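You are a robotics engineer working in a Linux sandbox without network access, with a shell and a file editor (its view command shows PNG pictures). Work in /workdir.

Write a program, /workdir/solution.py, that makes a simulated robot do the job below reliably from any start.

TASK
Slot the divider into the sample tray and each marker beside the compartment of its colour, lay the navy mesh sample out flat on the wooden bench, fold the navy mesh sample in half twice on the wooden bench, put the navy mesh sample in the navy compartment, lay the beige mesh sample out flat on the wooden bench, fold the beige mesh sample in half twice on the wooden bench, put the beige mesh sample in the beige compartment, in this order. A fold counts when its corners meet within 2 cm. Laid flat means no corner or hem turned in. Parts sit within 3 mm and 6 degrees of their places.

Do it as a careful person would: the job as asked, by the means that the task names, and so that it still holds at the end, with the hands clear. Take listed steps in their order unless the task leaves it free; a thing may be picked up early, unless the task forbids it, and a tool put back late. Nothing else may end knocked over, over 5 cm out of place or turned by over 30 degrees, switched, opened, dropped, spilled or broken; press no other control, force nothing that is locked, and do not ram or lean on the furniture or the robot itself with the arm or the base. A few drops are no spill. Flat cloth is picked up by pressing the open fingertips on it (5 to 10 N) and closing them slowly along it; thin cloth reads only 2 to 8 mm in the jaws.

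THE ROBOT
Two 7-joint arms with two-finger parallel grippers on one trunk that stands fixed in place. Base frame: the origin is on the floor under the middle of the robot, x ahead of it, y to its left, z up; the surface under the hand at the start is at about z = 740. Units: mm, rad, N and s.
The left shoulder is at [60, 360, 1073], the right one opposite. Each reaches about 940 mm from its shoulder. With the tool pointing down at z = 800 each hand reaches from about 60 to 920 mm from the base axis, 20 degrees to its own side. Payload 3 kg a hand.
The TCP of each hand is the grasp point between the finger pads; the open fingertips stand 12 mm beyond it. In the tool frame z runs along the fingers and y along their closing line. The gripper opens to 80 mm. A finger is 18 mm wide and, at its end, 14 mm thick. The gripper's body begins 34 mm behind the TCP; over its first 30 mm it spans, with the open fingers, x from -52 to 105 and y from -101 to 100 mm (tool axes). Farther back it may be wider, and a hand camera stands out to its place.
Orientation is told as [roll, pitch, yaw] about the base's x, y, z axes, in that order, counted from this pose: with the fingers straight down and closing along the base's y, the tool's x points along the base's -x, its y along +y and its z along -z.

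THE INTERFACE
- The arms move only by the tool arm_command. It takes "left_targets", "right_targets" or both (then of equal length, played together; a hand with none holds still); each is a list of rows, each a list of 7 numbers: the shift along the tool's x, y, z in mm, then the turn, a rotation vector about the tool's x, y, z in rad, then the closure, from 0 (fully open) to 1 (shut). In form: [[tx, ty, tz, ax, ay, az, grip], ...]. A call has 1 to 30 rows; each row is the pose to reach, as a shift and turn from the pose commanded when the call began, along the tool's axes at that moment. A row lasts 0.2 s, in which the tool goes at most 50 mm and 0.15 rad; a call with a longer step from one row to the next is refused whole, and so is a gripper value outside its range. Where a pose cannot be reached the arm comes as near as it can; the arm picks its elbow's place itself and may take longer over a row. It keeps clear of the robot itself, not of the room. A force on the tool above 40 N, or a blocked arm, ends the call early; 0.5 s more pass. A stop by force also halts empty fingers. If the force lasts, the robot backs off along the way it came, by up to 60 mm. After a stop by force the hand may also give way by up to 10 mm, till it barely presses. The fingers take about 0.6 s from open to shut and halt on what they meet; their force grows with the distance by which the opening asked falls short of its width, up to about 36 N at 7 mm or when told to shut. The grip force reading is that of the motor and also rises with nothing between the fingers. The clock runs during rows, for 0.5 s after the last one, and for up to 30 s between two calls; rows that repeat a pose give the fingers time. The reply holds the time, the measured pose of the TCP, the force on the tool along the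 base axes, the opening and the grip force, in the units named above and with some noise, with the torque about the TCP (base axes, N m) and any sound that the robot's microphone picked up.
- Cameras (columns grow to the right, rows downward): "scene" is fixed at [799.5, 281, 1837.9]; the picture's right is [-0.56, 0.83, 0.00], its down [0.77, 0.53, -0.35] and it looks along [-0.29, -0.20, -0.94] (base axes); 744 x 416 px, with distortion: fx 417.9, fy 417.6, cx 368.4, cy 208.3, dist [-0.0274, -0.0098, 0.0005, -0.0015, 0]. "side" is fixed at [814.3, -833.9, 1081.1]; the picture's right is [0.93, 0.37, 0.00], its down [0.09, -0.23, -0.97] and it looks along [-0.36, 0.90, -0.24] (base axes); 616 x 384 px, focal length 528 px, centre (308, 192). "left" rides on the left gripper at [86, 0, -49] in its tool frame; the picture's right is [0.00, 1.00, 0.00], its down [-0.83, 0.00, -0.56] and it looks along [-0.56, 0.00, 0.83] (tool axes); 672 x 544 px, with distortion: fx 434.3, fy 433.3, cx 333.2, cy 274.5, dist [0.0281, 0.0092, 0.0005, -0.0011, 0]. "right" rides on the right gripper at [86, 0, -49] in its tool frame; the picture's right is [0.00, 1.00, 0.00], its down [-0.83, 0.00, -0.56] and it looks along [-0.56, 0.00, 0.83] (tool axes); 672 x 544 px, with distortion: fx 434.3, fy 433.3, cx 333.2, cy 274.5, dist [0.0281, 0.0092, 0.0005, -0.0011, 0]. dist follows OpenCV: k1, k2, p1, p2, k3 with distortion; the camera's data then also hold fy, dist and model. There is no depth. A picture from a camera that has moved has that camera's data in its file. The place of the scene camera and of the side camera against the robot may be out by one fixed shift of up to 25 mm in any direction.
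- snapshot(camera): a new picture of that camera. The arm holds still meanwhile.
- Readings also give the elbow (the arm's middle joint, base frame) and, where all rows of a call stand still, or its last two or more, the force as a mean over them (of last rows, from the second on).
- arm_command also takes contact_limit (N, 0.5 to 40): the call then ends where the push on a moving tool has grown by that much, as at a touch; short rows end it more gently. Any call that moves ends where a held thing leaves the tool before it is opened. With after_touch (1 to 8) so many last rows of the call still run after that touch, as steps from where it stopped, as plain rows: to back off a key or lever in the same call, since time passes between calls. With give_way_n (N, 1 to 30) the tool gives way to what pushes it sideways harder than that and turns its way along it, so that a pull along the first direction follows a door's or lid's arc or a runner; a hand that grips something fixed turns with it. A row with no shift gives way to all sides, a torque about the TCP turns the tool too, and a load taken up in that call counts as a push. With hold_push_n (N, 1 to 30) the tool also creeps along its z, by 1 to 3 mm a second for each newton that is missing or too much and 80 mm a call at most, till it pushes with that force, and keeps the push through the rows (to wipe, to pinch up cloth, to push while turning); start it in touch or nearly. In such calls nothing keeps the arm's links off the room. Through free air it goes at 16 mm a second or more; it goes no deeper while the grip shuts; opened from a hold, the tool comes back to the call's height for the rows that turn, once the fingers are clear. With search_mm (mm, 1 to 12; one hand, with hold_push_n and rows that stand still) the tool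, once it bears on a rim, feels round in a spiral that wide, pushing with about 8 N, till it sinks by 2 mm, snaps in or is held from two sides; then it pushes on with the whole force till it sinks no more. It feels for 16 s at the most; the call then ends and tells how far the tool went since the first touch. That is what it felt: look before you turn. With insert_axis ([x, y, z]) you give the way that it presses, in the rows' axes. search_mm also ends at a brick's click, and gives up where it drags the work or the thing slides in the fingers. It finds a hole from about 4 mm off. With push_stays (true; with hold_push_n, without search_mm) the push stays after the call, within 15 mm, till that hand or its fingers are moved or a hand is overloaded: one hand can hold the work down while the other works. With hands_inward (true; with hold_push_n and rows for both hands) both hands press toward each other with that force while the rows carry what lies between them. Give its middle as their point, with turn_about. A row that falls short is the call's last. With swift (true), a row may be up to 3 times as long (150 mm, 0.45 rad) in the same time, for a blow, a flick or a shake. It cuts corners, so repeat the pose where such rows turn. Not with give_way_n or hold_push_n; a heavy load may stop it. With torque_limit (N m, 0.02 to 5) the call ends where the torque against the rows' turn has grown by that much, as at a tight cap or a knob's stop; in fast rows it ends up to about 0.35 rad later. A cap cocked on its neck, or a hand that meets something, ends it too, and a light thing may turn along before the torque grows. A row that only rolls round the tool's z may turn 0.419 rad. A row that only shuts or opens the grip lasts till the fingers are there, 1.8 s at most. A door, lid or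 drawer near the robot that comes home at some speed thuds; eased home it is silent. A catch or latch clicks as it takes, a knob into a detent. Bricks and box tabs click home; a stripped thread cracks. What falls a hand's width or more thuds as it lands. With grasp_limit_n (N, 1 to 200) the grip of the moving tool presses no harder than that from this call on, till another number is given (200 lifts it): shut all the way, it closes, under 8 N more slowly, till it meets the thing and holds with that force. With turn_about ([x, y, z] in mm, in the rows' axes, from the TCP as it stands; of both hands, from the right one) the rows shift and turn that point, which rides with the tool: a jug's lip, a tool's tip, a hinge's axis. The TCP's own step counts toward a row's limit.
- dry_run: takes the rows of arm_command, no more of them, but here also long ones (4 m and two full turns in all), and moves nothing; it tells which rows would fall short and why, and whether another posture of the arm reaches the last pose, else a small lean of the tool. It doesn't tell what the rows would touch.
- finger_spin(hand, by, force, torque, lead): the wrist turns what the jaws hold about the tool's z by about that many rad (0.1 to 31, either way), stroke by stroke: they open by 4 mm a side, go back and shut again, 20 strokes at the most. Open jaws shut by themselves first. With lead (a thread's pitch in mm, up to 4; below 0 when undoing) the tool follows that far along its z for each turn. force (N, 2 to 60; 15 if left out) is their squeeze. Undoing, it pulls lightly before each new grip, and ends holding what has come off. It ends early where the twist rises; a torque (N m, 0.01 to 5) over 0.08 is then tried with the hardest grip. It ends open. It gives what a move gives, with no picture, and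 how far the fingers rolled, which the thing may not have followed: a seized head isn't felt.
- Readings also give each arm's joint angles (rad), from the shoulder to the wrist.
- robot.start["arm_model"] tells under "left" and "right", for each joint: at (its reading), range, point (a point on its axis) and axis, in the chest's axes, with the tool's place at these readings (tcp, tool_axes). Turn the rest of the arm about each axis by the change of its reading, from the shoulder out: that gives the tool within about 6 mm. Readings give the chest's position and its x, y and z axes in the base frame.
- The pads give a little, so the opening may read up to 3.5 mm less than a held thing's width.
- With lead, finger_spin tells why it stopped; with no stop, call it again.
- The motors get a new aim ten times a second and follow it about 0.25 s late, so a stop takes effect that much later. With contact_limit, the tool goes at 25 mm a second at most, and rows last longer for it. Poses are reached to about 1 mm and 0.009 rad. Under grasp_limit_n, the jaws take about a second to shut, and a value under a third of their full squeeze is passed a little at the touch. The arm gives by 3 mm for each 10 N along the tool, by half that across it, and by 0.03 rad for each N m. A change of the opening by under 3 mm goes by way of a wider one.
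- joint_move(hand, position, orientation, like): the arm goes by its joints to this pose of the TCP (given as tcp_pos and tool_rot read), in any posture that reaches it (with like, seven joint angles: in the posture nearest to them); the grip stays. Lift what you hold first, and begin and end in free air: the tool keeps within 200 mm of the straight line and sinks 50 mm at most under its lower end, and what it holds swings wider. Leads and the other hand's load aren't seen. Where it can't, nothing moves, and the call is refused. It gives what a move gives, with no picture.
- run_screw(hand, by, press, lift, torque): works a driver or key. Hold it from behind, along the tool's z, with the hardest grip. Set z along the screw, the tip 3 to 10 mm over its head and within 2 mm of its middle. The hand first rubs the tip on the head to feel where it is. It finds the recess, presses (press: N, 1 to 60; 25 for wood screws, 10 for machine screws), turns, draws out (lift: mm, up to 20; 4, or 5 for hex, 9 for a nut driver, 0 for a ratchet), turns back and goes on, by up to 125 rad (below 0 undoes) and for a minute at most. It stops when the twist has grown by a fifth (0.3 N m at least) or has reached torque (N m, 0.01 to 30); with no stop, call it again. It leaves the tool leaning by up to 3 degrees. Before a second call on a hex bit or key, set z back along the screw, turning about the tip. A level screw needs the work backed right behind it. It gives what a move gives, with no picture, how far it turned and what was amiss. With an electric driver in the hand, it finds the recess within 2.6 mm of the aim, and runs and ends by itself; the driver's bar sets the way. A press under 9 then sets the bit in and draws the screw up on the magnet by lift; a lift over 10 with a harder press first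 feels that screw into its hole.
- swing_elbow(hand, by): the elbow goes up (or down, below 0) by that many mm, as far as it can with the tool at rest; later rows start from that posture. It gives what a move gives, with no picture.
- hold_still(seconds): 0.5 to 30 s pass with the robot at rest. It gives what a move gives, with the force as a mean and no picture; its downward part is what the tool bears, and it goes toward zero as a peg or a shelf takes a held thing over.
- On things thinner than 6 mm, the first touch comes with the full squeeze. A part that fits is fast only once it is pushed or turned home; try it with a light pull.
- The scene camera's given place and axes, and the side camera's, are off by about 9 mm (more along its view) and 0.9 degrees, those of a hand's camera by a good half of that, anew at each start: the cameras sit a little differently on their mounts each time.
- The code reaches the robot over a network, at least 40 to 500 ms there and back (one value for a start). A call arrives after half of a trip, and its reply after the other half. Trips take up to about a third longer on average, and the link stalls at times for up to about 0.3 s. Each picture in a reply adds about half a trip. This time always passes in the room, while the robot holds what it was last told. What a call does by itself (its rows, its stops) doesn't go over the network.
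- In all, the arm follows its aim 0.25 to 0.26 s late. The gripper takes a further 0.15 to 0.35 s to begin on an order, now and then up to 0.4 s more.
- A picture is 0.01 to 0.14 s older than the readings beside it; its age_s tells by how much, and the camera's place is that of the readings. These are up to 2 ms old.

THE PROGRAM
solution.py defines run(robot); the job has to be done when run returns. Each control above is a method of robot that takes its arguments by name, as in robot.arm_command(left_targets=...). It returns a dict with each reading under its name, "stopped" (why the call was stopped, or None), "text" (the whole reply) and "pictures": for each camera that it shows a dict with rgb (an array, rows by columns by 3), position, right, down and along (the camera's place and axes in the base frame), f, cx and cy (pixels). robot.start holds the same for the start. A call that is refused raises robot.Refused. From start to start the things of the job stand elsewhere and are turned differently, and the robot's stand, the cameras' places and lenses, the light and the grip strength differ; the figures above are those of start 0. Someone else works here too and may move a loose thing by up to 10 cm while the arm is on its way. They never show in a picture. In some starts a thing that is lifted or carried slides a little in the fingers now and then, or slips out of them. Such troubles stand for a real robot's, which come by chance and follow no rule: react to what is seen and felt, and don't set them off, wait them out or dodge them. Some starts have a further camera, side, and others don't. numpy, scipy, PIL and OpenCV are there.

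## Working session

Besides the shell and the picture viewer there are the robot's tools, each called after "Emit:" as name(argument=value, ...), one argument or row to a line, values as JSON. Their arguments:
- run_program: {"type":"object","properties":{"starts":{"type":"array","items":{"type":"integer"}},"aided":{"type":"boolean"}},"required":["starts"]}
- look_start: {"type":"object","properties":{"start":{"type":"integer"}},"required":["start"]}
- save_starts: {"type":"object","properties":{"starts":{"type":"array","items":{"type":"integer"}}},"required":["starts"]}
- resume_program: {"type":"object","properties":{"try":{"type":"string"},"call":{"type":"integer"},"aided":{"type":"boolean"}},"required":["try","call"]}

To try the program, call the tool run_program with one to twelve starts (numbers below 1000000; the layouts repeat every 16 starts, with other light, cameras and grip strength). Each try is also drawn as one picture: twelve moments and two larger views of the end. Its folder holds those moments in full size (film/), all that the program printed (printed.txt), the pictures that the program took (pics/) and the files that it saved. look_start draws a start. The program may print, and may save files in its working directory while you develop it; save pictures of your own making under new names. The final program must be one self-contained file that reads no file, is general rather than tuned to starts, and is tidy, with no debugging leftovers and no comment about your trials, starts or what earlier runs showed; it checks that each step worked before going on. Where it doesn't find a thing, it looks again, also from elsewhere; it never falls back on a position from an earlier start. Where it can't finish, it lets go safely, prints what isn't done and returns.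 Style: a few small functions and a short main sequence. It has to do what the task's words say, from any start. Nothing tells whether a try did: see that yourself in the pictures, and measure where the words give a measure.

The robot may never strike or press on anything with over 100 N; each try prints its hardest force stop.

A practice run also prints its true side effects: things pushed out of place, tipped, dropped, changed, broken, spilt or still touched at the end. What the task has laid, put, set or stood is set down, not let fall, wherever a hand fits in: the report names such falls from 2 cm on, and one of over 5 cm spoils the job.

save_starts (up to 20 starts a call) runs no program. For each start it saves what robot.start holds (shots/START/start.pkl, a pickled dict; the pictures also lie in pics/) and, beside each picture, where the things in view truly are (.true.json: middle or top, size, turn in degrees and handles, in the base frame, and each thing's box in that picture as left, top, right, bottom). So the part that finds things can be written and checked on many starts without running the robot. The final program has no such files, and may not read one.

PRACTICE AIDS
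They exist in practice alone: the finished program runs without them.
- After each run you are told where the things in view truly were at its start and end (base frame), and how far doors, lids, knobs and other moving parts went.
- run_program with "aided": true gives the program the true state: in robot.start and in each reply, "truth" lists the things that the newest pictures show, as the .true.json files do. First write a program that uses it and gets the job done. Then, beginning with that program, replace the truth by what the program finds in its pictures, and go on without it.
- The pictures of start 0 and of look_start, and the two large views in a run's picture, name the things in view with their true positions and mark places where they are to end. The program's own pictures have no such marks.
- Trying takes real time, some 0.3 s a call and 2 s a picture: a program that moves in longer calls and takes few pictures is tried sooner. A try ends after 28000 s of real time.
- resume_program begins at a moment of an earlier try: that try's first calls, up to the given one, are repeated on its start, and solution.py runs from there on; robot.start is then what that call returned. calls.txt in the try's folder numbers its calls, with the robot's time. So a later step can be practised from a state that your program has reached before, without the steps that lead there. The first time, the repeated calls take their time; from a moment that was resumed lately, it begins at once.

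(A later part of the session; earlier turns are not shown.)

```bash
cd /workdir && cat lib/70_fold.py lib/80_main.py
```

```text
# ---------------------------------------------------------------- pinching cloth

P = dict(side=40, inward=24, aim=-5, try2=[(64, 6, 62, 9), (58, 6, 68, 9), (52, 8, 72, 10)],
         try4=[(60, 14, 78, 14), (60, 10, 78, 16), (55, 8, 78, 18)], short2=7, bias2=1, open4=0, tol1=16, tol2=17, tol3=19)
SHUT = 1.2
READING = {0: (2.2, 30), 1: (2.2, 7.7), 2: (7.7, 15), 4: (14, 30)}     # the jaws' opening with so many layers pinched


class Pinch(NamedTuple):
    point: np.ndarray       # where the open fingers come down
    yaw: float
    gap: float
    slide: np.ndarray       # the hand moves by this while it shuts, so that the inner finger stays put
    edges: np.ndarray = None    # a point on each edge of the corner that it goes by


def corner_pinch(corner, leg, yaw):
    """A pinch that closes along one leg of a corner, with the hand turned near to a yaw."""
    hem, side = corner.legs[leg], corner.legs[1 - leg]
    return Pinch(corner.point + P['side'] * hem + 15 * side, wrap(bearing(hem) - np.pi / 2, np.pi, yaw), 50, 19 * hem,
                 corner.point + 25 * corner.legs)


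def all_pinches(sample, missed):
    """Pinches at the corners and at smooth places near the outline, each with its worth; none near a missed one."""
    folded = sample.is_folded()
    pinches = [(100 + corner.clear, corner_pinch(corner, leg, 0)) for corner in sample.corners for leg in np.flatnonzero(corner.smooth)
               if corner.point[2] < BENCH + 8 or not folded]
    spots = grid(sample.middle, 280, 14)
    spots = spots[abs(sample.value(sample.depth, spots) - 41 - 16 * folded) < 19]
    for yaw in np.arange(-3, 3) * np.pi / 6:
        smooth = spots[sample.smooth(spots, np.tile(heading(yaw + np.pi / 2), (len(spots), 1)), 38)]
        pinches += [(np.clip(3 * (BENCH + 25 - spot[2]), 0, 60), Pinch(spot, yaw, 56 - 10 * folded, np.zeros(3)))
                    for spot in (sample.lifted(smooth) if len(smooth) else ())]
    return [(worth, pinch) for worth, pinch in pinches if all(span(pinch.point, spot) > 35 for spot in missed)]


def thread_pairs(sample, missed):
    """Pairs of pinches at the ends of long threads, the best first: low, and near a hem unless another lies under it."""
    pairs, wanted = [], 56 if sample.is_folded() else 15
    for worth, ends, inward in sample.threads(max(wanted, 40)):
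        slide = np.clip(span(*ends) / 2 - 109, 0, 19)
        if all(span(end, spot) > 25 for end in ends for spot in missed):
            worth -= 0.5 * abs(sample.value(sample.depth, ends.mean(0)) - wanted) + 1.5 * ends[:, 2].sum()
            pairs.append((worth, [Pinch(end, bearing(way) - np.pi / 2, 50, slide * way) for end, way in zip(ends, inward)]))
    return [pair for _, pair in sorted(pairs, key=lambda pair: -pair[0])]


def wide_pairs(sample, missed, whim, random):
    """Pairs of pinches far apart, the best first: at corners as far as there are any; whim varies the choice."""
    choices = all_pinches(sample, missed)
    points = np.reshape([pinch.point for _, pinch in choices], (-1, 3))
    worths = [worth for worth, _ in choices] + whim * np.sin(points @ heading(random.uniform(0, 7)) / 40 + random.uniform(0, 7))
    lengths = np.linalg.norm(points - points[:, None], axis=2)
    scores = np.triu(lengths + worths + worths[:, None]) * (lengths > 225)
    return [[choices[k][1] for k in divmod(index, len(choices))] for index in np.argsort(-scores, None)[:min(9000, np.count_nonzero(scores))]]


def bulk(yaw, direction):
    """How far a hand stands out from its TCP in a direction."""
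    x, y, _ = direction @ tool(yaw)
    return max(101 * abs(y) + 52 * abs(x), 105 * x + 45 * abs(y))


class Folder:
    """Lays out, folds and stows the samples, on the bare part of the bench to the left of the tray."""

    def __init__(self, cell):
        self.cell, self.arms = cell, cell.arms
        self.random = np.random.default_rng(0)
        rim = cell.tray[0] + lattice([-205, 205], [-155, 155], [0]) @ cell.tray[1].T
        self.side = rim[:, 1].max() + 245
        self.front = self.find_front(rim[:, 0].min())
        self.middle = vec(self.front + 207, self.side, BENCH)
        self.arms.parking["left"][:2] = self.front + 120, self.side + 440
        self.last_seen = {"navy": self.middle + [-30, 280, 0], "beige": self.middle + [260, 320, 0]}
        # An arm cannot fold tighter than 345 mm from its shoulder; nearer than that, the hands lean outward.
        aside = np.clip(self.arms.shoulder("left")[1] - abs(self.side) - 150, 0, 345)
        short = np.sqrt(345 ** 2 - aside ** 2) + self.arms.shoulder("left")[0] - self.front - 72
        self.lean = np.clip(short / 207, 0, 0.35)
        self.grips = {}
        self.failed = []        # the hands whose last pinch missed
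        log('zone', self.front, self.side, self.lean)

    def find_front(self, beyond):
        """The x of the bench's front edge: the first long line on the robot's side of a given x."""
        line, xs = Shape([(vec(0, -300, 0), vec(0, 300, 0), UP, UP)], 8), np.arange(beyond - 15, beyond - 300, -1.0)
        for back in (0, 100, -60):
            view = self.arms.look("right", vec(beyond - back, self.side - 150, BENCH), 500, 0.05)
            if view:
                scores = line.score([view], *combine(lattice(xs, [self.side - 150], [BENCH]), yawed(np.arange(-3, 4) / 100)))
                scores = scores.reshape(len(xs), -1).max(1)
                if scores.max() > 0.55:
                    first = np.argmax(scores > 0.55)
                    return xs[first + scores[first:first + 6].argmax()]
        raise Trouble("the bench's edge was not found")

    def scan(self, colour, spot, distance, reach, yaw=0.0):
        """What pictures from above a spot show of a sample, or None."""
        hand = "left" if spot[1] > self.side - 60 else "right"
        self.arms.park(OTHER[hand])
        views = self.arms.scan(hand, spot, distance, 0.12, -SIDE[hand] * yaw)
        sample = views and Sample(views, colour, spot, reach, spot[2])
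        if sample and sample.area > 2000:
            show(sample, colour)
            return sample
        return None

    def see(self, colour, distance=490, height=3):
        """The whole sample from above; looks where it was last, then all over the bench."""
        spots = sorted(lattice((self.front + 150, self.front + 420), self.side + np.arange(-700, 400, 330), [BENCH]),
                       key=lambda spot: span(spot, self.last_seen[colour]))
        for spot in [self.last_seen[colour]] + spots:
            for far, yaw in ((distance, 0), (500, 0), (500, 1.3), (600, 0)):
                sample = self.scan(colour, at(spot, BENCH + height), far, 330, yaw)
                if not sample:
                    break
                centred = far > 450 and span(spot, sample.middle) < 40
                spot = self.last_seen[colour] = sample.middle
                if sample.whole or centred:
                    return sample
        raise Trouble(f"the {colour} sample was not found")

    def grip(self, yaw):
        return tool(yaw, self.lean * np.cos(yaw))

    def can_pinch(self, pinches):
        return all(pinch.point[0] - abs(np.sin(pinch.yaw)) * pinch.gap / 2 > self.front + 12
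                   and self.arms.reaches(hand, at(pinch.point, z), self.grip(pinch.yaw))
                   for hand, pinch in pinches.items() for z in (BENCH + TIP, BENCH + 180))

    def keeps_arms_apart(self, pinches):
        return self.arms.apart({hand: (at(pinch.point, BENCH + TIP), self.grip(pinch.yaw)) for hand, pinch in pinches.items()}) > 222

    def holding(self):
        return [hand for hand in HANDS if self.arms.gap[hand] < SHUT + 0.1 and self.arms.width(hand) > READING[0][0]]

    def still_there(self, hand, pinch, colour):
        """Whether a look from just above shows the cloth where it is to be pinched."""
        near = Sample([self.arms.photo(hand)], colour, pinch.point, 130, pinch.point[2])
        if pinch.edges is None or not near.area:
            return near.value(near.mask, grid(pinch.point, 20, 10)).mean() > 0.3
        off = [np.linalg.norm((near.outline - point)[:, :2], axis=1).min() for point in pinch.edges]
        log('still', hand, np.array(off))
        return max(off) < 14

    def pinch(self, pinches, colour, force=6, layers=0):
        """Presses the open fingertips on the cloth and closes them along it.

        Tells whether every hand holds it, and by that many layers if a number is given.
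        """
        arms, between = self.arms, np.mean([pinch.point for pinch in pinches.values()], 0)
        self.failed = list(pinches)
        for hand in HANDS:
            if hand not in pinches or any(span(arms.pos(hand), pinches[other].point) < 300 for other in pinches if other != hand):
                arms.park(hand)
        axes = {hand: tool(pinch.yaw) if layers > 1 else self.grip(pinch.yaw) for hand, pinch in pinches.items()}
        for hand, pinch in pinches.items():
            if not any(arms.travel(hand, at(pinch.point + aside, BENCH + height), axes[hand])
                       for aside, height in (((pinch.point - between) * 0.35 + [30, 0, 0], 220), (vec(30, 0, 0), 220), (0, 180))):
                return False

        def over(height):
            return {hand: at(pinch.point, BENCH + height) - axes[hand][:, 2] * TIP for hand, pinch in pinches.items()}

        arms.glide({hand: [(pos - [20 * (layers > 1), 0, 0], axes[hand], 80)] for hand, pos in over(120).items()})
        if not all(self.still_there(hand, pinch, colour) for hand, pinch in pinches.items()):
            return False
        arms.glide({hand: [(pos, axes[hand], pinches[hand].gap)] for hand, pos in over(33).items()}, step=20)
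        arms.glide({hand: [(pos, axes[hand])] for hand, pos in over(5 + 9 * self.lean).items()}, step=5, contact_limit=4)
        arms.glide({hand: [(None,)] for hand in pinches}, rows=4, hold_push_n=force)
        arms.glide({hand: [(arms.pos(hand) + pinch.slide, None, SHUT)] for hand, pinch in pinches.items()}, rows=14, hold_push_n=force)
        log('pinched', [arms.width(hand) for hand in pinches], [arms.pos(hand).round().tolist() for hand in pinches], force, layers)
        self.failed = [hand for hand in pinches if not READING[layers][0] < arms.width(hand) < READING[layers][1]]
        if not self.failed:
            return True
        self.unpinch({hand: -pinch.slide for hand, pinch in pinches.items()}, max(pinch.gap for pinch in pinches.values()), 3)
        return False

    def release(self, hands, gap=50):
        """Opens the fingers and lifts the hands off."""
        arms = self.arms
        arms.glide({hand: [(None, None, gap)] for hand in hands})
        arms.glide({hand: [(arms.pos(hand) + UP * 30,), (arms.pos(hand) + UP * 170, None, 80)] for hand in hands}, step=25)

    def unpinch(self, slides, gap, force):
        """The pinch in reverse: presses the fingertips on the cloth and opens them along it, which draws the pleat out."""
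        arms = self.arms
        arms.glide({hand: [(None,)] for hand in slides}, rows=4, hold_push_n=force)
        arms.glide({hand: [(arms.pos(hand) + slide, None, gap)] for hand, slide in slides.items()}, rows=12, hold_push_n=force)
        self.release(slides, gap)

    def set_down(self):
        """Lays the sample on the bench from wherever the hands hold it, and lets go."""
        arms = self.arms
        for goal in (self.middle + [80, 0, 0], self.middle, None, None):
            hands = self.holding()
            for hand in HANDS:
                if hand not in hands and arms.gap[hand] < 40:
                    arms.move(hand, gap=80)
                    arms.park(hand)
            if not hands:
                return
            between = np.mean([arms.pos(hand) for hand in hands], 0)
            shift = at(between if goal is None else goal, BENCH + 32) - between
            if arms.glide({hand: [(arms.pos(hand) + shift * [0.8, 0.8, 0.5],), (arms.pos(hand) + shift,)] for hand in hands}, step=25) \
                    and all(arms.pos(hand)[2] < BENCH + 45 for hand in hands):
                break
        self.release(hands)

    # ------------------------------------------------------------ both hands together

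    def width(self):
        return span(self.arms.pos("left"), self.arms.pos("right"))

    def sweep(self, way, width, aside=0, step=32, **options):
        """Takes both hands, side by side, through places given from the middle of the bare place, outward and up."""
        self.arms.glide({hand: [(self.middle + [x, aside + SIDE[hand] * width / 2, z], self.grips[hand]) for x, z in way] for hand in HANDS},
                        step=step, **options)
        return len(self.holding()) == 2 and all(abs(self.arms.pos(hand)[2] - BENCH - way[-1][1]) < 12 for hand in HANDS)

    def hang(self, pinches, place, most, aside=0):
        """Lifts the cloth in both hands and draws it taut, up to a width; returns how far apart they are, or 0 if one lost it."""
        arms, width = self.arms, self.width()
        start, angle = (arms.pos("left") + arms.pos("right")) / 2, bearing(arms.pos("left") - arms.pos("right"))
        shift, turn, ways = self.middle + [place[0], aside, place[1]] - start, wrap(np.pi / 2 - angle), {}
        for hand, pinch in pinches.items():
            yaw = 0 if abs(pinch.yaw + turn) < 0.5 else pinch.yaw + turn
            ways[hand] = [(start + shift * [u, u, rise] + heading(angle + turn * u) * SIDE[hand] * width / 2,
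                           spin([0, self.lean * u, 0]) @ tool(pinch.yaw + (yaw - pinch.yaw) * u, self.lean * np.cos(pinch.yaw) * (1 - u)))
                          for u, rise in ((0, 0.1), (0.3, 0.45), (0.65, 0.8), (1, 1))]
            self.grips[hand] = ways[hand][-1][1]
        held = arms.glide(ways, step=32) and len(self.holding()) == 2
        if held and most > width + 3:
            held = self.sweep([place], most, aside, step=4, contact_limit=2.5)
            log('taut', held, width, self.width())
            width = self.width() - 5 * bool(arms.now["stopped"])
        return width if held else 0

    def land(self, middle, along, forward, width):
        """Sets a long hem down: inward, so that the corners trail outward, then by the pinch in reverse."""
        arms, axes = self.arms, self.grip(bearing(along) - np.pi / 2)

        def pose(hand, inward, height, short):
            return at(middle + along * SIDE[hand] * (width / 2 - inward) - forward * short, BENCH + height) - axes[:, 2] * TIP, axes

        way = ((-1, 42, 14), (3, 33, 9), (P['inward'], 12, 2), (P['inward'] - 4, 11, 0), (-1, 11, 0))
        arms.glide({hand: [pose(hand, *step) for step in way] for hand in HANDS}, step=7)
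        self.unpinch({hand: along * SIDE[hand] * 24 for hand in HANDS}, 56, 3)

    # ------------------------------------------------------------ laying flat

    def hem_pinches(self, sample, ways, missed=()):
        """Pinches for the ends of a long hem, and the first of these ways (1 is outward) that it can be laid by it."""
< truncated lines 255-259 >
... yaw)}
                fresh = all(sum(span(pinch.point, spot) < 20 for spot in missed) < 2 for pinch in pinches.values())
                if abs(yaw) < 1.3 and fresh and self.can_pinch(pinches) and self.keeps_arms_apart(pinches):
                    return pinches, way
        return None, 0

    def first_workable(self, pairs):
        """The first pair of pinches that the two hands can make together, or None."""
        far, close = {hand: [] for hand in HANDS}, []
        for pair in pairs:
            pair = sorted(pair, key=lambda pinch: -pinch.point[1])
            way = pair[0].point - pair[1].point
            if way[1] < 0.3 * span(way) or any(span(way, other) < 12 for other in close) \
                    or any(span(pinch.point, spot) < 12 for hand, pinch in zip(HANDS, pair) for spot in far[hand]):
                continue
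            pair = {hand: pinch._replace(yaw=wrap(pinch.yaw, np.pi, bearing(way) - np.pi / 2 - 0.6 * SIDE[hand]))
                    for hand, pinch in zip(HANDS, pair)}
            room = span(*(pinch.point + pinch.slide for pinch in pair.values()))
            if room > 10 + sum(bulk(pinch.yaw, -SIDE[hand] * unit(way)) for hand, pinch in pair.items()):
                failing = [hand for hand in HANDS if not self.can_pinch({hand: pair[hand]})]
                if failing:
                    far[failing[0]].append(pair[failing[0]].point)
                elif self.keeps_arms_apart(pair):
                    return pair
                else:
                    close.append(way)
        return None

    def drag(self, sample, colour, missed, shake_out):
        """Draws the sample by one hand onto the bare place: along the bench, or after lifting it till it hangs.

        Returns the place of the pinch if that missed.
        """
        arms, way = self.arms, self.middle - sample.middle
        low = way[1] < 230 and (span(way) > 150 or not shake_out)
        way = unit(way) if span(way) > 150 else heading(self.random.choice([-1, 1]) * np.pi / 2)
        goal = at(self.middle + way * [100, 170, 0], BENCH + 28)
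        for _, pinch in sorted(all_pinches(sample, missed), key=lambda choice: -choice[1].point @ way * low - choice[0])[:60]:
            for hand in sorted(HANDS, key=lambda hand: span(arms.shoulder(hand), pinch.point)):
                if self.can_pinch({hand: pinch}) and arms.reaches(hand, goal, self.grip(pinch.yaw)):
                    log('drag', hand, low, pinch.point, goal)
                    if not self.pinch({hand: pinch}, colour, 5, int(not low and len(missed) < 2)):
                        return [pinch.point]
                    start = arms.pos(hand)
                    middle = [start + UP * 20, vec(goal[0], start[1], BENCH + 55)] if low else \
                        [start + UP * 400, at(self.middle - way * [60, 190, 0], BENCH + 440)]
                    if arms.glide({hand: [(pos,) for pos in (*middle, goal)]}, step=30) and arms.pos(hand)[2] < BENCH + 45:
                        self.release([hand])
                    self.set_down()
                    self.last_seen[colour] = self.middle
                    return []
        if not missed:
            raise Trouble(f"the {colour} sample is out of reach")
        return []

    def lay_by_hem(self, width, way, aside=0):
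        """Draws the hanging sample down onto the bare place, outward (1) or toward the robot (-1)."""
        if self.sweep([(way * x, z) for x, z in ((-175, 315), (-125, 275), (10, 135), (110, 60))], width):
            self.land(self.middle + [135 * way, 0, 0], vec(0, 1, 0), vec(way, 0, 0), width)

    def lay_flat(self, colour):
        """Spreads the sample out; returns the pinches for the hem by which it can be folded.

        By both corners of a long hem it falls flat. By the ends of a long thread it trails such a hem.
        By any two places far apart, or by one corner, it mostly shows such a thread.
        """
        way, missed, spreads = 1, [], 0
        for _ in range(30):
            sample = self.see(colour)
            near, _ = self.hem_pinches(sample, [-1], missed)
            if near and sample.is_flat() and span(sample.middle, self.middle) < 120:
                return near
            hem, way = (None, 0) if sample.is_folded() else self.hem_pinches(sample, [-way, way] if way else [-1, 1], missed)
            pinches, layers, threads = hem, 1, [] if hem else thread_pairs(sample, missed)
            if not hem and spreads < 4 and sample.middle[1] > self.side - 230:
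                pinches = self.first_workable(threads)
                if not pinches and sample.area < 0.7 * LONG * SHORT and span(sample.middle, self.middle) < 330 and not sample.is_folded():
                    pinches, layers = self.first_workable(wide_pairs(sample, missed, 25 * spreads, self.random)), 0
            log('lay', 'hem' if hem else 'drag' if not pinches else 'thread' if layers else 'wide', way, len(threads))
            if not pinches:
                miss = self.drag(sample, colour, missed, spreads > 0 or sample.area < 0.7 * LONG * SHORT)
                missed, spreads = (missed + miss, spreads) if miss else ([], 0)
            elif self.pinch(pinches, colour, 6 if hem or not layers else 4, layers):
                taut = LONG - 2 * P['side'] - 36
                width = self.hang(pinches, (-175 * way, 350), taut) if hem else self.hang(pinches, (-140, 390), 470)
                if hem and width > taut - 22:
                    self.lay_by_hem(width, way)
                elif width and self.sweep([(-170, 380), (-175, 320), (-110, 240), (15, 110), (120, 32)], width - 4):
                    self.release(HANDS)
                self.set_down()
                self.last_seen[colour], missed, spreads = self.middle, [], spreads + (not hem)
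            else:
                missed += [pinches[hand].point for hand in self.failed]
        raise Trouble(f"the {colour} sample would not lie flat")

    # ------------------------------------------------------------ folding

    def corner_below(self, hand, colour):
        """The corner of the lower half that lies before a hand, or None."""
        spot = at(self.arms.pos(hand) + [-42, 50 * SIDE[hand], 0], BENCH + 3)
        near = Sample([self.arms.photo(hand)], colour, spot, 130)
        corners = [corner for corner in near.corners if span(corner.point, spot) < 55 and corner.legs.sum(0) @ [1, -SIDE[hand], 0] > 1.9]
        log('below', hand, [(corner.point - spot)[:2].round().tolist() for corner in corners])
        return min(corners, key=lambda corner: corner.point[0]).point if corners else None

    def inspect(self, colour, lower, legs, layers, floor=BENCH):
        """Looks at a fold's open corner: returns its outermost place, and how far the top layer is inside the lowest.

        Where the top layer hides the others, it goes by where they were seen before. None if the corner is not neat.
        """
        near = self.scan(colour, at(lower + legs.sum(0) * 20, floor + 3.6 * layers), 230, 110)
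        if not near or not grown(near.mask, -25).any():
            return None
        level = np.percentile(near.height[grown(near.mask, -25)], 20)
        top, outer = near.top_corner(lower, legs, level, level - 1.5 if layers == 2 else np.inf), near.outer_corner(lower, legs)
        if top is None or outer is None:
            log('inspect none', top, outer)
            return None
        top, outer = top - 3 * legs.sum(0), near.lifted(outer, 5 * legs.sum(0))
        beyond, expected = (top - outer) @ legs.T, (top - lower) @ legs.T
        hump = near.value(near.height, top + lattice(*[np.arange(6, 90 - 10 * layers, 4)] * 2) @ legs).max() - level
        log('inspect', layers, 's%02d' % NSHOW[0], 'beyond', beyond.round(), 'exp', expected.round(), 'hump', round(hump), 'z', round(top[2] - floor), round(level - floor))
        neat = hump < 6 + 2.5 * layers and level < floor + 3.6 * layers + 5
        return (outer, np.where(beyond > 3, beyond, np.minimum(beyond, expected))) if neat else None

    def fold_first(self, colour, hem):
        """Hangs the flat sample by its near hem, lays the lower half out and brings the hem back over it.

        Returns the strip's open corners, the left one first, or None if they do not meet.
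        """
        if not self.pinch(hem, colour):
            return None
        width = self.hang(hem, (-160, 310), 0, 50)
        self.last_seen[colour] = self.middle + [50, 50, 0]
        if width and self.sweep([(-158, 305), (-105, 278), (-45, 242), (75, 155), (60, 125), (10, 80)], width, 50, step=28):
            below = [self.corner_below(hand, colour) for hand in HANDS]
            if all(corner is not None for corner in below) and abs(span(*below) - LONG) < 15:
                along = unit(below[0] - below[1])
                across = np.cross(along, UP)
                self.land(np.mean(below, 0) + across * 13 + along * P['aim'], along, -across, width)
                log('fold1', width, span(*below), *below)
                ends = [self.inspect(colour, corner, np.array([across, -SIDE[hand] * along]), 2) for hand, corner in zip(HANDS, below)]
                return [end[0] for end in ends] if all(end and span(end[1]) < P['tol1'] for end in ends) else None
            self.lay_by_hem(width, -1)
        self.set_down()
        return None

    def pinch_end(self, hand, colour, corner, legs, layers):
        """Pinches all layers at the open end of a folded sample; returns the TCP's place along the corner's legs, or None."""
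        for across, edge, gap, force in P['try%d' % layers]:
            slide = gap / 2 - 2.2 * layers
            pinch = Pinch(at(corner + [across, edge + gap / 2] @ legs, BENCH + 3.6 * layers), wrap(bearing(legs[0]), np.pi), gap,
                          legs[1] * slide, corner + 25 * legs)
            if self.pinch({hand: pinch}, colour, force, layers):
                return vec(across, edge + gap / 2 + slide)
            end = self.inspect(colour, corner, legs, layers)
            if not end or span(np.maximum(end[1], 0)) > P['tol%d' % (layers // 2)] or span(end[0], corner) > 25:
                break
            corner = end[0]
        return None

    def fold_second(self, colour, left, right):
        """Lays the strip's left half over its right half; returns the open corner and its legs, or None if the corners do not meet."""
        arms, along = self.arms, unit(left - right)
        legs = np.array([np.cross(along, UP), along])
        held = self.pinch_end("left", colour, left, legs * [[1], [-1]], 2)
        if held is None:
            return None
        start, axes = arms.pos("left"), arms.axes("left")
        end = at(right + (held + [P['bias2'], P['short2']]) @ legs, start[2])
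        self.last_seen[colour] = right + [75, 95] @ legs
        way = ((.04, 22), (.25, 76), (.5, 135), (.62, 122), (.76, 85), (.88, 48), (.96, 32), (1, 26))
        if not arms.glide({"left": [(start + (end - start) * share + UP * rise, axes) for share, rise in way]}, step=21) or not self.holding():
            self.set_down()
            return None
        self.release(["left"], 78)
        end = self.inspect(colour, right, legs, 4)
        log('fold2', end and (end[0] - right) @ legs.T)
        oblique(self, colour, right)
        return (end[0], legs) if end and span(end[1]) < P['tol2'] else None

    def stow(self, colour, corner, legs):
        """Takes the folded sample by its open end and lays it into its compartment; tells whether it lies there, still folded."""
        arms = self.arms
        self.cell.check_tray()
        centre, frame = self.cell.tray
        home = frame.T[:2] * np.sign(frame[0, 0])
        held = self.pinch_end("right", colour, corner, legs, 4)
        if held is None:
            return False
        start, axes = arms.pos("right"), tool(bearing(home[0]))
        corner = centre + frame @ COMPARTMENT[colour] - [78, 97] @ home
        end = at(corner + held @ home, start[2] + 6)
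        self.last_seen[colour] = corner + [75, 95] @ home
        way = [(start + legs[1] * along + UP * rise,) for along, rise in ((10, 40), (50, 140), (60, 210))]
        way += [(end + home[1] * along + UP * rise, axes) for along, rise in ((95, 210), (95, 128))]
        if not arms.glide({"right": way}, step=28) or not self.holding():
            self.set_down()
            return False
        keep(colour + 'hang', arms.photo("right"))
        arms.glide({"right": [(end + home[1] * along + UP * rise, axes) for along, rise in ((40, 64), (-8, 36), (14, 11), (0, 9))]}, step=14)
        gap = P['try4'][0][2] - P['open4']
        self.unpinch({"right": -home[1] * (gap / 2 - 9)}, gap, 4)
        sample = self.see(colour, 330, 20)
        inside = abs((sample.lifted(sample.outline[::10]) - centre) @ frame - COMPARTMENT[colour])[:, :2].max(0)
        end = self.inspect(colour, corner, home, 4, BENCH + 6)
        log('stowed', inside, np.percentile(sample.height[sample.mask], [20, 50, 99]) - BENCH, end and (end[0] - corner) @ home.T)
        oblique(self, colour, corner)
        return bool(end) and span(np.maximum(end[1], 0)) < P['tol3'] and (inside < [100, 120]).all()

    def finish(self, colour):
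        """Lays a sample flat, folds it twice and stows it; begins anew where a step comes out badly."""
        for _ in range(8):
            hem = self.lay_flat(colour)
            log('FLAT', colour, time.time() - self.arms.robot.t0)
            strip = self.fold_first(colour, hem)
            log('STRIP', bool(strip))
            stack = strip and self.fold_second(colour, *strip)
            log('STACK', bool(stack))
            if stack and self.stow(colour, *stack):
                log('STOWED', colour, time.time() - self.arms.robot.t0)
                return
        raise Trouble(f"the {colour} sample would not stay neatly folded")


# ---------------------------------------------------------------- the job

def clear_hands(arms):
    """Sets down whatever a hand still holds, and takes both hands out of the way."""
    for hand in HANDS:
        if arms.gap[hand] < 2 < arms.width(hand):
            arms.touch(hand, at(arms.pos(hand), BENCH + TIP + 8))
        arms.move(hand, gap=min(80, arms.width(hand) + 30))
        arms.park(hand)


def run(robot):
    cell = Cell(robot)
    to_do = [f"slot the {name}" for name in NAME.values()] + [f"lay out, fold and stow the {colour} sample" for colour in COMPARTMENT]
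    try:
        cell.survey_tray()
        cell.survey_left()
        for k, name in enumerate(NAME):
            cell.slot(name, list(NAME)[k + 1:])
            to_do.pop(0)
        log('RIGID', time.time() - robot.t0)
        folder = Folder(cell)
        to_do.append("check that the parts are still in their slots")
        for colour in COMPARTMENT:
            folder.finish(colour)
            to_do.pop(0)
        cell.check_parts()
        print("Done.")
    except (Trouble, robot.Refused) as why:
        print(f"Stopped: {why}. Not done: {'; '.join(to_do)}.")
    clear_hands(cell.arms)
```

```bash
cd /workdir && cat t26.py && sed -n 250,262p lib/70_fold.py && cat lib/dev.py
```

```text
# smoke test of all cloth branches with the fake robot
exec(open('/workdir/kv.py').read()); from fake import Fake
keep=lambda *a:None; oblique=lambda *a:None
S=[smp(f'runs/045_start{k}/s{j:02d}',c,330,743) for k,j,c in ((301,1,'navy'),(301,2,'navy'),(301,14,'navy'),(308,20,'beige'),(301,6,'navy'),(307,19,'beige'))]
for front,side,ty in ((314,9,-391),(263,-87,-487),(365,52,-348)):
  for P['side'] in (40,46):
    r=Fake(globals(),3,4.5); r.t0=0; c=Cell(r); c.tray=(vec(front+288,ty,740),np.eye(3)); c.check_tray=lambda:None
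    Folder.find_front=lambda s,b:front; f=Folder(c); f.still_there=lambda *a:True
    seq=iter(S*9); f.see=lambda *a:next(seq); txt=[]; log=lambda *a: txt.append(a[1]) if a[0]=='lay' else None
    try: hem=f.lay_flat('navy')
    except Trouble as e: print(e); continue
    f.corner_below=lambda hand,c: at(f.arms.pos(hand)+[-45,60*SIDE[hand],0],743); f.inspect=lambda colour,lower,*a:(lower,vec(0,0))
    st=f.fold_first('navy',hem); r.width=10; st=f.fold_second('navy',*st); r.width=16; print(f.stow('navy',*st)); clear_hands(c.arms)
    print(front,txt,r.bad)

    # ------------------------------------------------------------ laying flat

    def hem_pinches(self, sample, ways, missed=()):
        """Pinches for the ends of a long hem, and the first of these ways (1 is outward) that it can be laid by it."""
        for way in ways:
            for a, b in sample.long_hems():
                (left, left_leg), (right, right_leg) = [(a, 0), (b, 1)][::-way]
                yaw = wrap(bearing(left.point - right.point) - np.pi / 2)
                pinches = {"left": corner_pinch(left, left_leg, yaw), "right": corner_pinch(right, right_leg, yaw)}
                fresh = all(sum(span(pinch.point, spot) < 20 for spot in missed) < 2 for pinch in pinches.values())
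                if abs(yaw) < 1.3 and fresh and self.can_pinch(pinches) and self.keeps_arms_apart(pinches):
                    return pinches, way
import os, time, pickle
def log(*a):
    with open('log.txt','a') as f: print(*[np.round(x,2).tolist() if isinstance(x,np.ndarray) else round(float(x),3) if isinstance(x,(float,np.floating)) else x for x in a], file=f)
def startno(): return int(os.getcwd().split('start')[-1].split('_')[0])
def runno(): return int(os.path.basename(os.getcwd()).split('_')[0])
TRUTH = {}; LIMIT = 900
class Spy:
    def __init__(s, robot):
        s.r = robot; s.start = robot.start; s.Refused = robot.Refused; s.n = 0; s.note(robot.start); s.t0 = time.time()
    def note(s, rep):
        for t in (rep.get('truth') or []):
            if isinstance(t, dict): TRUTH[t['name']] = t
    def __getattr__(s, name):
        def call(**kw):
            if time.time()-s.t0 > LIMIT: raise SystemExit('dev time limit')
            t = time.time(); rep = getattr(s.r, name)(**kw); s.note(rep); s.n += 1
            if name == 'snapshot':
                log('  #%d snap %s' % (s.n, kw['camera']))
                if rep.get('truth'): pickle.dump(dict(TRUTH), open('truth_%03d.pkl' % s.n, 'wb'))
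            elif 'time' in rep:
                hs = [h for h in HANDS if h+'_targets' in kw or kw.get('hand') == h]
                log('  #%d %s %.0fs t=%.0f' % (s.n, name[:5], time.time()-t, rep['time']), (rep['stopped'] or '')[:160], *['%s %s f%s w%s' % (h[0], rep[h+'_tcp_pos'], rep[h+'_contact_force'], rep[h+'_grip_width']) for h in hs], *([l for l in rep['text'].split('\n') if 'first touch' in l or 'sound' in l or 'hear' in l]))
            return rep
        return call

NM={'divider':'tray divider','navy':'navy marker','beige':'beige marker'}
def truth(n, pose):
    t = TRUTH.get(NM[n])
    return ('err', pose[0]-t['centre'], t['tilt']) if t else ()
def keep(name, v):
    pickle.dump(dict(rgb=v.rgb.astype(np.uint8), place=v.place, frame=v.frame, inner=v.inner, lens=v.lens.copy()), open(name+'.pkl','wb'))

NSHOW=[0]
def show(m, colour):
    t=m.tone; im=np.clip((280*np.exp(t)-12)/(1+np.exp(t)),0,255); im=np.clip((im-im[m.seen].mean())*1.3+140,0,255).astype(np.uint8); im[~m.seen]//=3
    Q=lambda p:(int(round(p[1]-m.origin[1])),int(round(p[0]-m.origin[0])))
    if m.area:
        for p in m.outline[::3]: im[Q(p)[::-1]]=(255,0,0)
    for c in m.corners:
        for l in c.legs: cv2.line(im,Q(c.point),Q(c.point+l*c.clear),(0,255,0),1)
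        cv2.putText(im,str(int(c.clear)),Q(c.point+c.legs.sum(0)*25),0,0.6,(255,255,0),2)
    NSHOW[0]+=1; [keep('s%02d_%d'%(NSHOW[0],k),v) for k,v in enumerate(m.views)]; cv2.imwrite('s%02d.jpg'%NSHOW[0], im[...,::-1])
    if m.area and len(im)>300: b=m.box(); log('see s%02d'%NSHOW[0], colour, int(m.area), m.whole, b[0][:2].round(), round(b[3]), round(b[4]), round(np.degrees(bearing(b[1])),1), [int(c.clear) for c in m.corners], 'FLAT'*bool(m.is_flat()))
NOB=[0]
def oblique(f, colour, c):
    f.arms.park('left'); tray = c[1] < f.side - 250
    v=f.arms.look('right', at(c,750+6*tray)+[8,8,0], 170, 0.6 if tray else 0.85, 0.9); NOB[0]+=1
    if v: keep('ob%02d'%NOB[0], v); log('oblique', NOB[0])
def guarded(fn):
    def run(robot):
        import traceback
        try: fn(Spy(robot))
        except Trouble as e: log('TROUBLE', e)
        except Exception: log('CRASH', traceback.format_exc()); print('CRASH')
    return run
```

```bash
cd /workdir && cat lib/00_head.py lib/10_arms.py lib/20_view.py
```

```text
"""Fits out the sample tray, then lays out, folds and stows the two mesh samples.

Units are mm, rad and N, all in the robot's base frame.
"""
from functools import cached_property
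from typing import NamedTuple

import cv2
import numpy as np
from scipy import ndimage
from scipy.optimize import least_squares
from scipy.spatial.transform import Rotation

HANDS = ("left", "right")
SIDE = {"left": 1, "right": -1}
OTHER = {"left": "right", "right": "left"}
UP = np.array([0.0, 0.0, 1.0])
BENCH = 740.0
TIP = 12.0                              # the fingertips stand this far beyond the TCP
LENS = np.array([86.0, 0.0, -49.0])     # a hand's camera in its tool frame
LENS_PITCH = 0.594                      # the camera looks this far ahead of the fingers


class Trouble(Exception):
    """A step cannot be done."""


# ---------------------------------------------------------------- geometry

def vec(*values):
    return np.array(values, float)


def at(point, z):
    return vec(point[0], point[1], z)


def heading(angle):
    return np.stack([np.cos(angle), np.sin(angle), np.zeros_like(angle)], -1)


def bearing(direction):
    return np.arctan2(direction[1], direction[0])


def span(a, b=(0, 0)):
    """Distance in the plane of the bench."""
    return np.hypot(a[0] - b[0], a[1] - b[1])


def wrap(angle, period=2 * np.pi, middle=0.0):
    return (angle - middle + period / 2) % period - period / 2 + middle


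def spin(rotation_vector):
    return cv2.Rodrigues(np.array(rotation_vector, float))[0]


def turn_of(matrix):
    return Rotation.from_matrix(matrix).as_rotvec()


def yawed(angles):
    return Rotation.from_rotvec(np.multiply.outer(angles, UP)).as_matrix()


def lattice(*ranges):
    return np.stack(np.meshgrid(*ranges, indexing="ij"), -1).reshape(-1, len(ranges))


def grid(centre, reach, step):
    steps = np.arange(-reach, reach + step / 2, step)
    return centre + lattice(steps, steps, [0])


def combine(centres, axes):
    """Every centre with every set of axes."""
    return np.repeat(centres, len(axes), 0), np.tile(axes, (len(centres), 1, 1))


def tool(yaw=0.0, pitch=0.0, roll=0.0):
    """Axes of a hand; with no pitch and roll its fingers point straight down."""
    return Rotation.from_euler("xyz", [roll, pitch, yaw]).as_matrix() * [-1, 1, -1]


# ---------------------------------------------------------------- arms

class Arms:
    """Moves the hands to poses in the base frame and keeps the newest readings."""

    def __init__(self, robot):
        self.robot = robot
        self.now = robot.start
        self.chest = np.array(robot.start["chest position"])
        self.model = robot.start["arm_model"]
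        self.gap = {hand: min(80.0, robot.start[hand + "_grip_width"]) for hand in HANDS}
        self.lens = {hand: np.zeros(6) for hand in HANDS}
        self.parking = {hand: vec(400, 690 * SIDE[hand], BENCH + 380) for hand in HANDS}

    def pos(self, hand):
        return np.array(self.now[hand + "_tcp_pos"])

    def axes(self, hand):
        roll, pitch, yaw = self.now[hand + "_tool_rot"]
        return tool(yaw, pitch, roll)

    def width(self, hand):
        return self.now[hand + "_grip_width"]

    def weight(self, hand):
        self.now = self.robot.hold_still(seconds=1.0)
        return -self.now.get(hand + "_mean force", self.now[hand + "_contact_force"])[2]

    def shoulder(self, hand):
        return self.chest + self.model[hand]["point"][1]

    def forward(self, hand, joints, links=7):
        """The pose of the hand at these joint angles; with fewer links, the place of the joint after them."""
        model = self.model[hand]
        pos, axes = np.array([*model["point"], model["tcp"]][links]), np.array(model["tool_axes"]).T
        for i in reversed(range(links)):
            turn = spin(np.multiply(model["axis"][i], joints[i] - model["at"][i]))
            pos, axes = turn @ (pos - model["point"][i]) + model["point"][i], turn @ axes
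        return pos + self.chest, axes

    def posture(self, hand, pos, axes):
        """Elbow-up joint angles for a pose, well inside their ranges and with the elbow clear of the trunk, or None."""
        low, high = np.array(self.model[hand]["range"]).T + [[0.12], [-0.12]]
        low[3] = 0.6
        swing = -SIDE[hand] * bearing(pos - self.shoulder(hand))
        roll = wrap(SIDE[hand] * (bearing(axes[:, 1]) - np.pi / 2) + swing, middle=(low[6] + high[6]) / 2)
        joints = easy = np.clip([swing, 0.3, 0, 1.9, 0, 1.0, roll], low + 0.01, high - 0.01)

        def misfit(joints, stiffness):
            p, a = self.forward(hand, joints)
            return np.r_[p - pos, 200 * cv2.Rodrigues(a @ axes.T)[0].ravel(), (joints - easy) * [1, .1, 1.5, .1, 1, .1, .1] * stiffness]

        for stiffness in (30, 1):
            fit = least_squares(misfit, joints, bounds=(low, high), max_nfev=20, ftol=1e-3, args=[stiffness])
            joints = fit.x
        return joints if np.linalg.norm(fit.fun[:6]) < 2 and span(self.forward(hand, joints, 3)[0]) > 185 else None

    def reaches(self, hand, pos, axes):
        return self.posture(hand, pos, axes) is not None

    def apart(self, poses):
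        """The least distance between the middle lines of the two forearms and wrists, at poses that they reach."""
        lines = []
        for hand, (pos, axes) in poses.items():
            joints = self.posture(hand, pos, axes)
            chain = [self.forward(hand, joints, links)[0] for links in (3, 5, 6)] + [pos - 100 * axes[:, 2]]
            lines.append(np.linspace(chain[:-1], chain[1:], 12).reshape(-1, 3))
        return np.linalg.norm(lines[0][:, None] - lines[1], axis=2).min()

    def glide(self, ways, step=35, rows=1, **options):
        """Takes each hand through its list of (position, axes, gap); what is None or left out stays."""
        poses = {hand: [(self.pos(hand), self.axes(hand), self.gap[hand])] for hand in ways}
        for leg in zip(*ways.values()):
            starts = [poses[hand][-1] for hand in ways]
            ends = [[old if new is None else new for old, new in zip(start, (*goal, None, None))]
                    for start, goal in zip(starts, leg)]
            turns = [turn_of(a[1].T @ b[1]) for a, b in zip(starts, ends)]
            count = int(np.ceil(max(rows, *[np.linalg.norm(turn) / 0.14 for turn in turns],
                                    *[np.linalg.norm(b[0] - a[0]) / step for a, b in zip(starts, ends)])))
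            for hand, a, b, turn in zip(ways, starts, ends, turns):
                poses[hand] += [(a[0] + (b[0] - a[0]) * u, a[1] @ spin(turn * u), a[2] + (b[2] - a[2]) * u)
                                for u in np.arange(1, count + 1) / count]
        for first in range(0, len(poses[hand]) - 1, 30):
            targets = {}
            for hand, path in poses.items():
                origin, frame, _ = path[first]
                targets[hand + "_targets"] = [
                    [*(frame.T @ (p - origin)).tolist(), *turn_of(frame.T @ a).tolist(), float(np.clip(1 - gap / 80, 0, 1))]
                    for p, a, gap in path[first + 1:first + 31]]
                self.gap[hand] = path[first:first + 31][-1][2]
            self.now = self.robot.arm_command(**targets, **options)
            if self.now["stopped"]:
                return False
        return True

    def move(self, hand, pos=None, axes=None, gap=None, **options):
        return self.glide({hand: [(pos, axes, gap)]}, **options)

    def shift(self, hand, by, **options):
        return self.move(hand, self.pos(hand) + by, **options)

    def settle(self, hand, pos, axes):
        """Moves to a pose, and again while it is off by over a millimetre."""
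        for _ in range(3):
            if not self.move(hand, pos, axes, step=20, rows=3) or np.linalg.norm(pos - self.pos(hand)) < 1:
                break

    def touch(self, hand, pos, axes=None, limit=4):
        """Moves gently toward a pose; tells whether it met something on the way."""
        return not self.move(hand, pos, axes, step=5, contact_limit=limit)

    def carry(self, hand, pos, axes):
        """Goes straight to a pose; the hand turns the way round that its wrist allows."""
        start, joints = self.pos(hand), np.array(self.now[hand + "_joint angles"])
        change = self.posture(hand, pos, axes)
        if change is None:
            return False
        way = [(start + (pos - start) * u, self.forward(hand, joints + (change - joints) * u)[1]) for u in (1 / 3, 2 / 3)]
        return self.glide({hand: way + [(pos, axes)]}, step=30) and np.linalg.norm(pos - self.pos(hand)) < 15

    def travel(self, hand, pos, axes):
        """Goes through free air to a pose, and arrives with the elbow up."""
        joints = self.posture(hand, pos, axes)
        if joints is None:
            return False
        if self.pos(hand)[2] < BENCH + 170:
            self.move(hand, at(self.pos(hand), BENCH + 180))
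        above = at(pos, max(pos[2], BENCH + 180))
        angles = Rotation.from_matrix(axes * [-1, 1, -1]).as_euler("xyz")
        try:
            self.now = self.robot.joint_move(hand=hand, position=above.tolist(), orientation=angles.tolist(),
                                             like=joints.tolist())
        except self.robot.Refused as why:
            log('refused', why)
            return False
        if above[2] > pos[2]:
            self.move(hand, pos, axes)
        return np.linalg.norm(pos - self.pos(hand)) < 15

    def park(self, hand):
        if np.linalg.norm(self.pos(hand) - self.parking[hand]) > 30:
            self.travel(hand, self.parking[hand], tool(0.3 * SIDE[hand]))

    def photo(self, hand):
        return View(self.robot.snapshot(camera=hand)["pictures"][hand], self.lens[hand])

    def look(self, hand, spot, distance, tilt=0.2, yaw=0.0):
        """A picture of a spot; the view slants more and more till the arm can take it."""
        for slant in np.arange(tilt, 1.0, 0.1):
            axes = tool(yaw, LENS_PITCH - slant - 0.13)
            camera = spot + distance * (UP * np.cos(slant) - heading(yaw) * np.sin(slant))
            if self.travel(hand, camera - axes @ LENS, axes):
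                self.now = self.robot.hold_still(seconds=0.5)
                return self.photo(hand)
        return None

    def scan(self, hand, spot, distance, tilt=0.12, yaw=0.0):
        """Three pictures of a spot from places close together, for heights; none if the arm can't take them."""
        views = [self.look(hand, spot, distance, tilt, yaw)]
        if not views[0]:
            return []
        start = self.pos(hand)
        for step in ([-0.06, -0.03, 0], [-0.05, 0.17, 0]):
            self.glide({hand: [(start + yawed(yaw) @ step * distance,), (None,)]}, rows=2)
            views.append(self.photo(hand))
        return views


# ---------------------------------------------------------------- pictures

def blur(image, sigma):
    return cv2.GaussianBlur(image, (0, 0), sigma)


def sample(image, pixels):
    """The image's values at any array of pixel positions."""
    flat = pixels.reshape(-1, 2).astype(np.float32)
    padded = np.resize(flat, (len(flat) // 1024 + 1, 1024, 2))
    values = cv2.remap(image, padded, None, cv2.INTER_LINEAR, borderMode=cv2.BORDER_REPLICATE)
    return values.reshape(-1, *image.shape[2:])[:len(flat)].reshape(pixels.shape[:-1] + image.shape[2:])


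class View:
    """A hand's picture with its camera; lens is the camera's turn and shift on its mount."""

    def __init__(self, picture, lens):
        self.lens = lens
        self.place = np.array(picture["position"], float)
        self.frame = np.array([picture["right"], picture["down"], picture["along"]], float).T
        self.inner = np.array([[picture["f"], 0, picture["cx"]],
                               [0, picture.get("fy", picture["f"]), picture["cy"]], [0, 0, 1]])
        rgb = np.asarray(picture["rgb"], np.float32)
        source, _ = cv2.initUndistortRectifyMap(self.inner, np.array(picture.get("dist", [0] * 5), float), None,
                                                self.inner, rgb.shape[1::-1], cv2.CV_32FC2)
        self.rgb = np.clip(cv2.remap(rgb, source, None, cv2.INTER_CUBIC, borderMode=cv2.BORDER_REPLICATE), 0, 255)

    def camera(self):
        """The camera's place, and the matrix that turns a line of sight into a pixel."""
        return self.place + self.frame @ self.lens[3:], self.inner @ (self.frame @ spin(self.lens[:3])).T

    def pixels(self, points):
        place, matrix = self.camera()
        image = (points - place) @ matrix.T
        return image[..., :2] / np.maximum(image[..., 2:], 1)

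    def on_plane(self, pixels, z):
        place, matrix = self.camera()
        rays = np.insert(np.reshape(pixels, (-1, 2)), 2, 1, axis=1) @ np.linalg.inv(matrix).T
        return place + rays * ((z - place[2]) / np.minimum(rays[:, 2:], -1e-3))

    def shows(self, pixels):
        """Which pixels lie in the picture and above the fingers."""
        u, v = pixels[..., 0], pixels[..., 1]
        return (u > 3) & (u < self.rgb.shape[1] - 4) & (v > 3) & (v < self.inner[1, 2] + 0.29 * self.inner[1, 1])

    @cached_property
    def tone(self):
        """Log colours, so that shade and a colour cast only add."""
        return np.log(blur(self.rgb, 0.7) + 12)

    @cached_property
    def grain(self):
        """The direction of edges at a fine and a coarse scale, as vectors of the doubled angle."""
        colours = np.dstack([self.tone, 3.5 * self.rosy]).astype(np.float32)
        gx, gy = (cv2.Sobel(colours, -1, *order, scale=1 / 8) for order in ((1, 0), (0, 1)))
        xx, xy, yy = (gx * gx).sum(2), (gx * gy).sum(2), (gy * gy).sum(2)
        field = np.dstack([xx - yy, 2 * xy]) / (xx + yy + 0.012 ** 2 + 4 * np.median(xx + yy))[..., None]
        return blur(field, 0.8), blur(field, 3)

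    @cached_property
    def detail(self):
        """The fine pattern alone, brought to one contrast wherever there is any."""
        grey = self.tone.mean(2)
        grey = grey - blur(grey, 3)
        power = blur(grey ** 2, 6)
        return grey / np.sqrt(power + 3 * np.percentile(power[:400], 10) + 1e-6)

    @cached_property
    def blue(self):
        """How much bluer than the bench each pixel is."""
        blueness = self.tone[..., 2] - self.tone[..., 0]
        return blueness - np.percentile(blueness[:400], 30)

    @cached_property
    def light(self):
        """How much brighter than the bench each pixel is."""
        return self.tone[..., 1] - np.percentile(self.tone[:400, :, 1], 60)

    @cached_property
    def rosy(self):
        """How much less green than the bench each pixel is, against its red and blue."""
        rosiness = blur(self.tone[..., 0] + self.tone[..., 2] - 2 * self.tone[..., 1], 0.8)
        return rosiness - np.percentile(rosiness[:400], 60)

    @cached_property
    def brown(self):
        """From 0 to 1: how surely each pixel is the divider's dark brown, and not shaded wood."""
        return np.clip(12 * self.rosy - self.light - 0.7, 0, 1) * (self.light < -0.1) * (self.blue < 0.6)

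    def room_at(self, spots):
        """How far each of these spots of the bench is from the nearest thing on it, or from what is out of sight."""
        slope = np.hypot(*(np.linalg.norm(cv2.Sobel(self.tone, -1, *order, scale=1 / 8), axis=2) for order in ((1, 0), (0, 1))))
        taken = (blur(slope, 1) > 0.035 + 2 * np.median(slope)) | (self.blue > 0.5)
        corner = spots.min(0) - [200, 200, 0]
        ground = lattice(*(np.arange(corner[k], spots[:, k].max() + 200, 2) for k in (0, 1)), [BENCH])
        pixels = self.pixels(ground)
        free = self.shows(pixels) & (sample(taken.astype(np.float32), pixels) < 0.5)
        room = 2 * ndimage.distance_transform_edt(free.reshape(len(np.unique(ground[:, 0])), -1))
        return room[tuple(((spots - corner)[:, :2] / 2).astype(int).T)]
```

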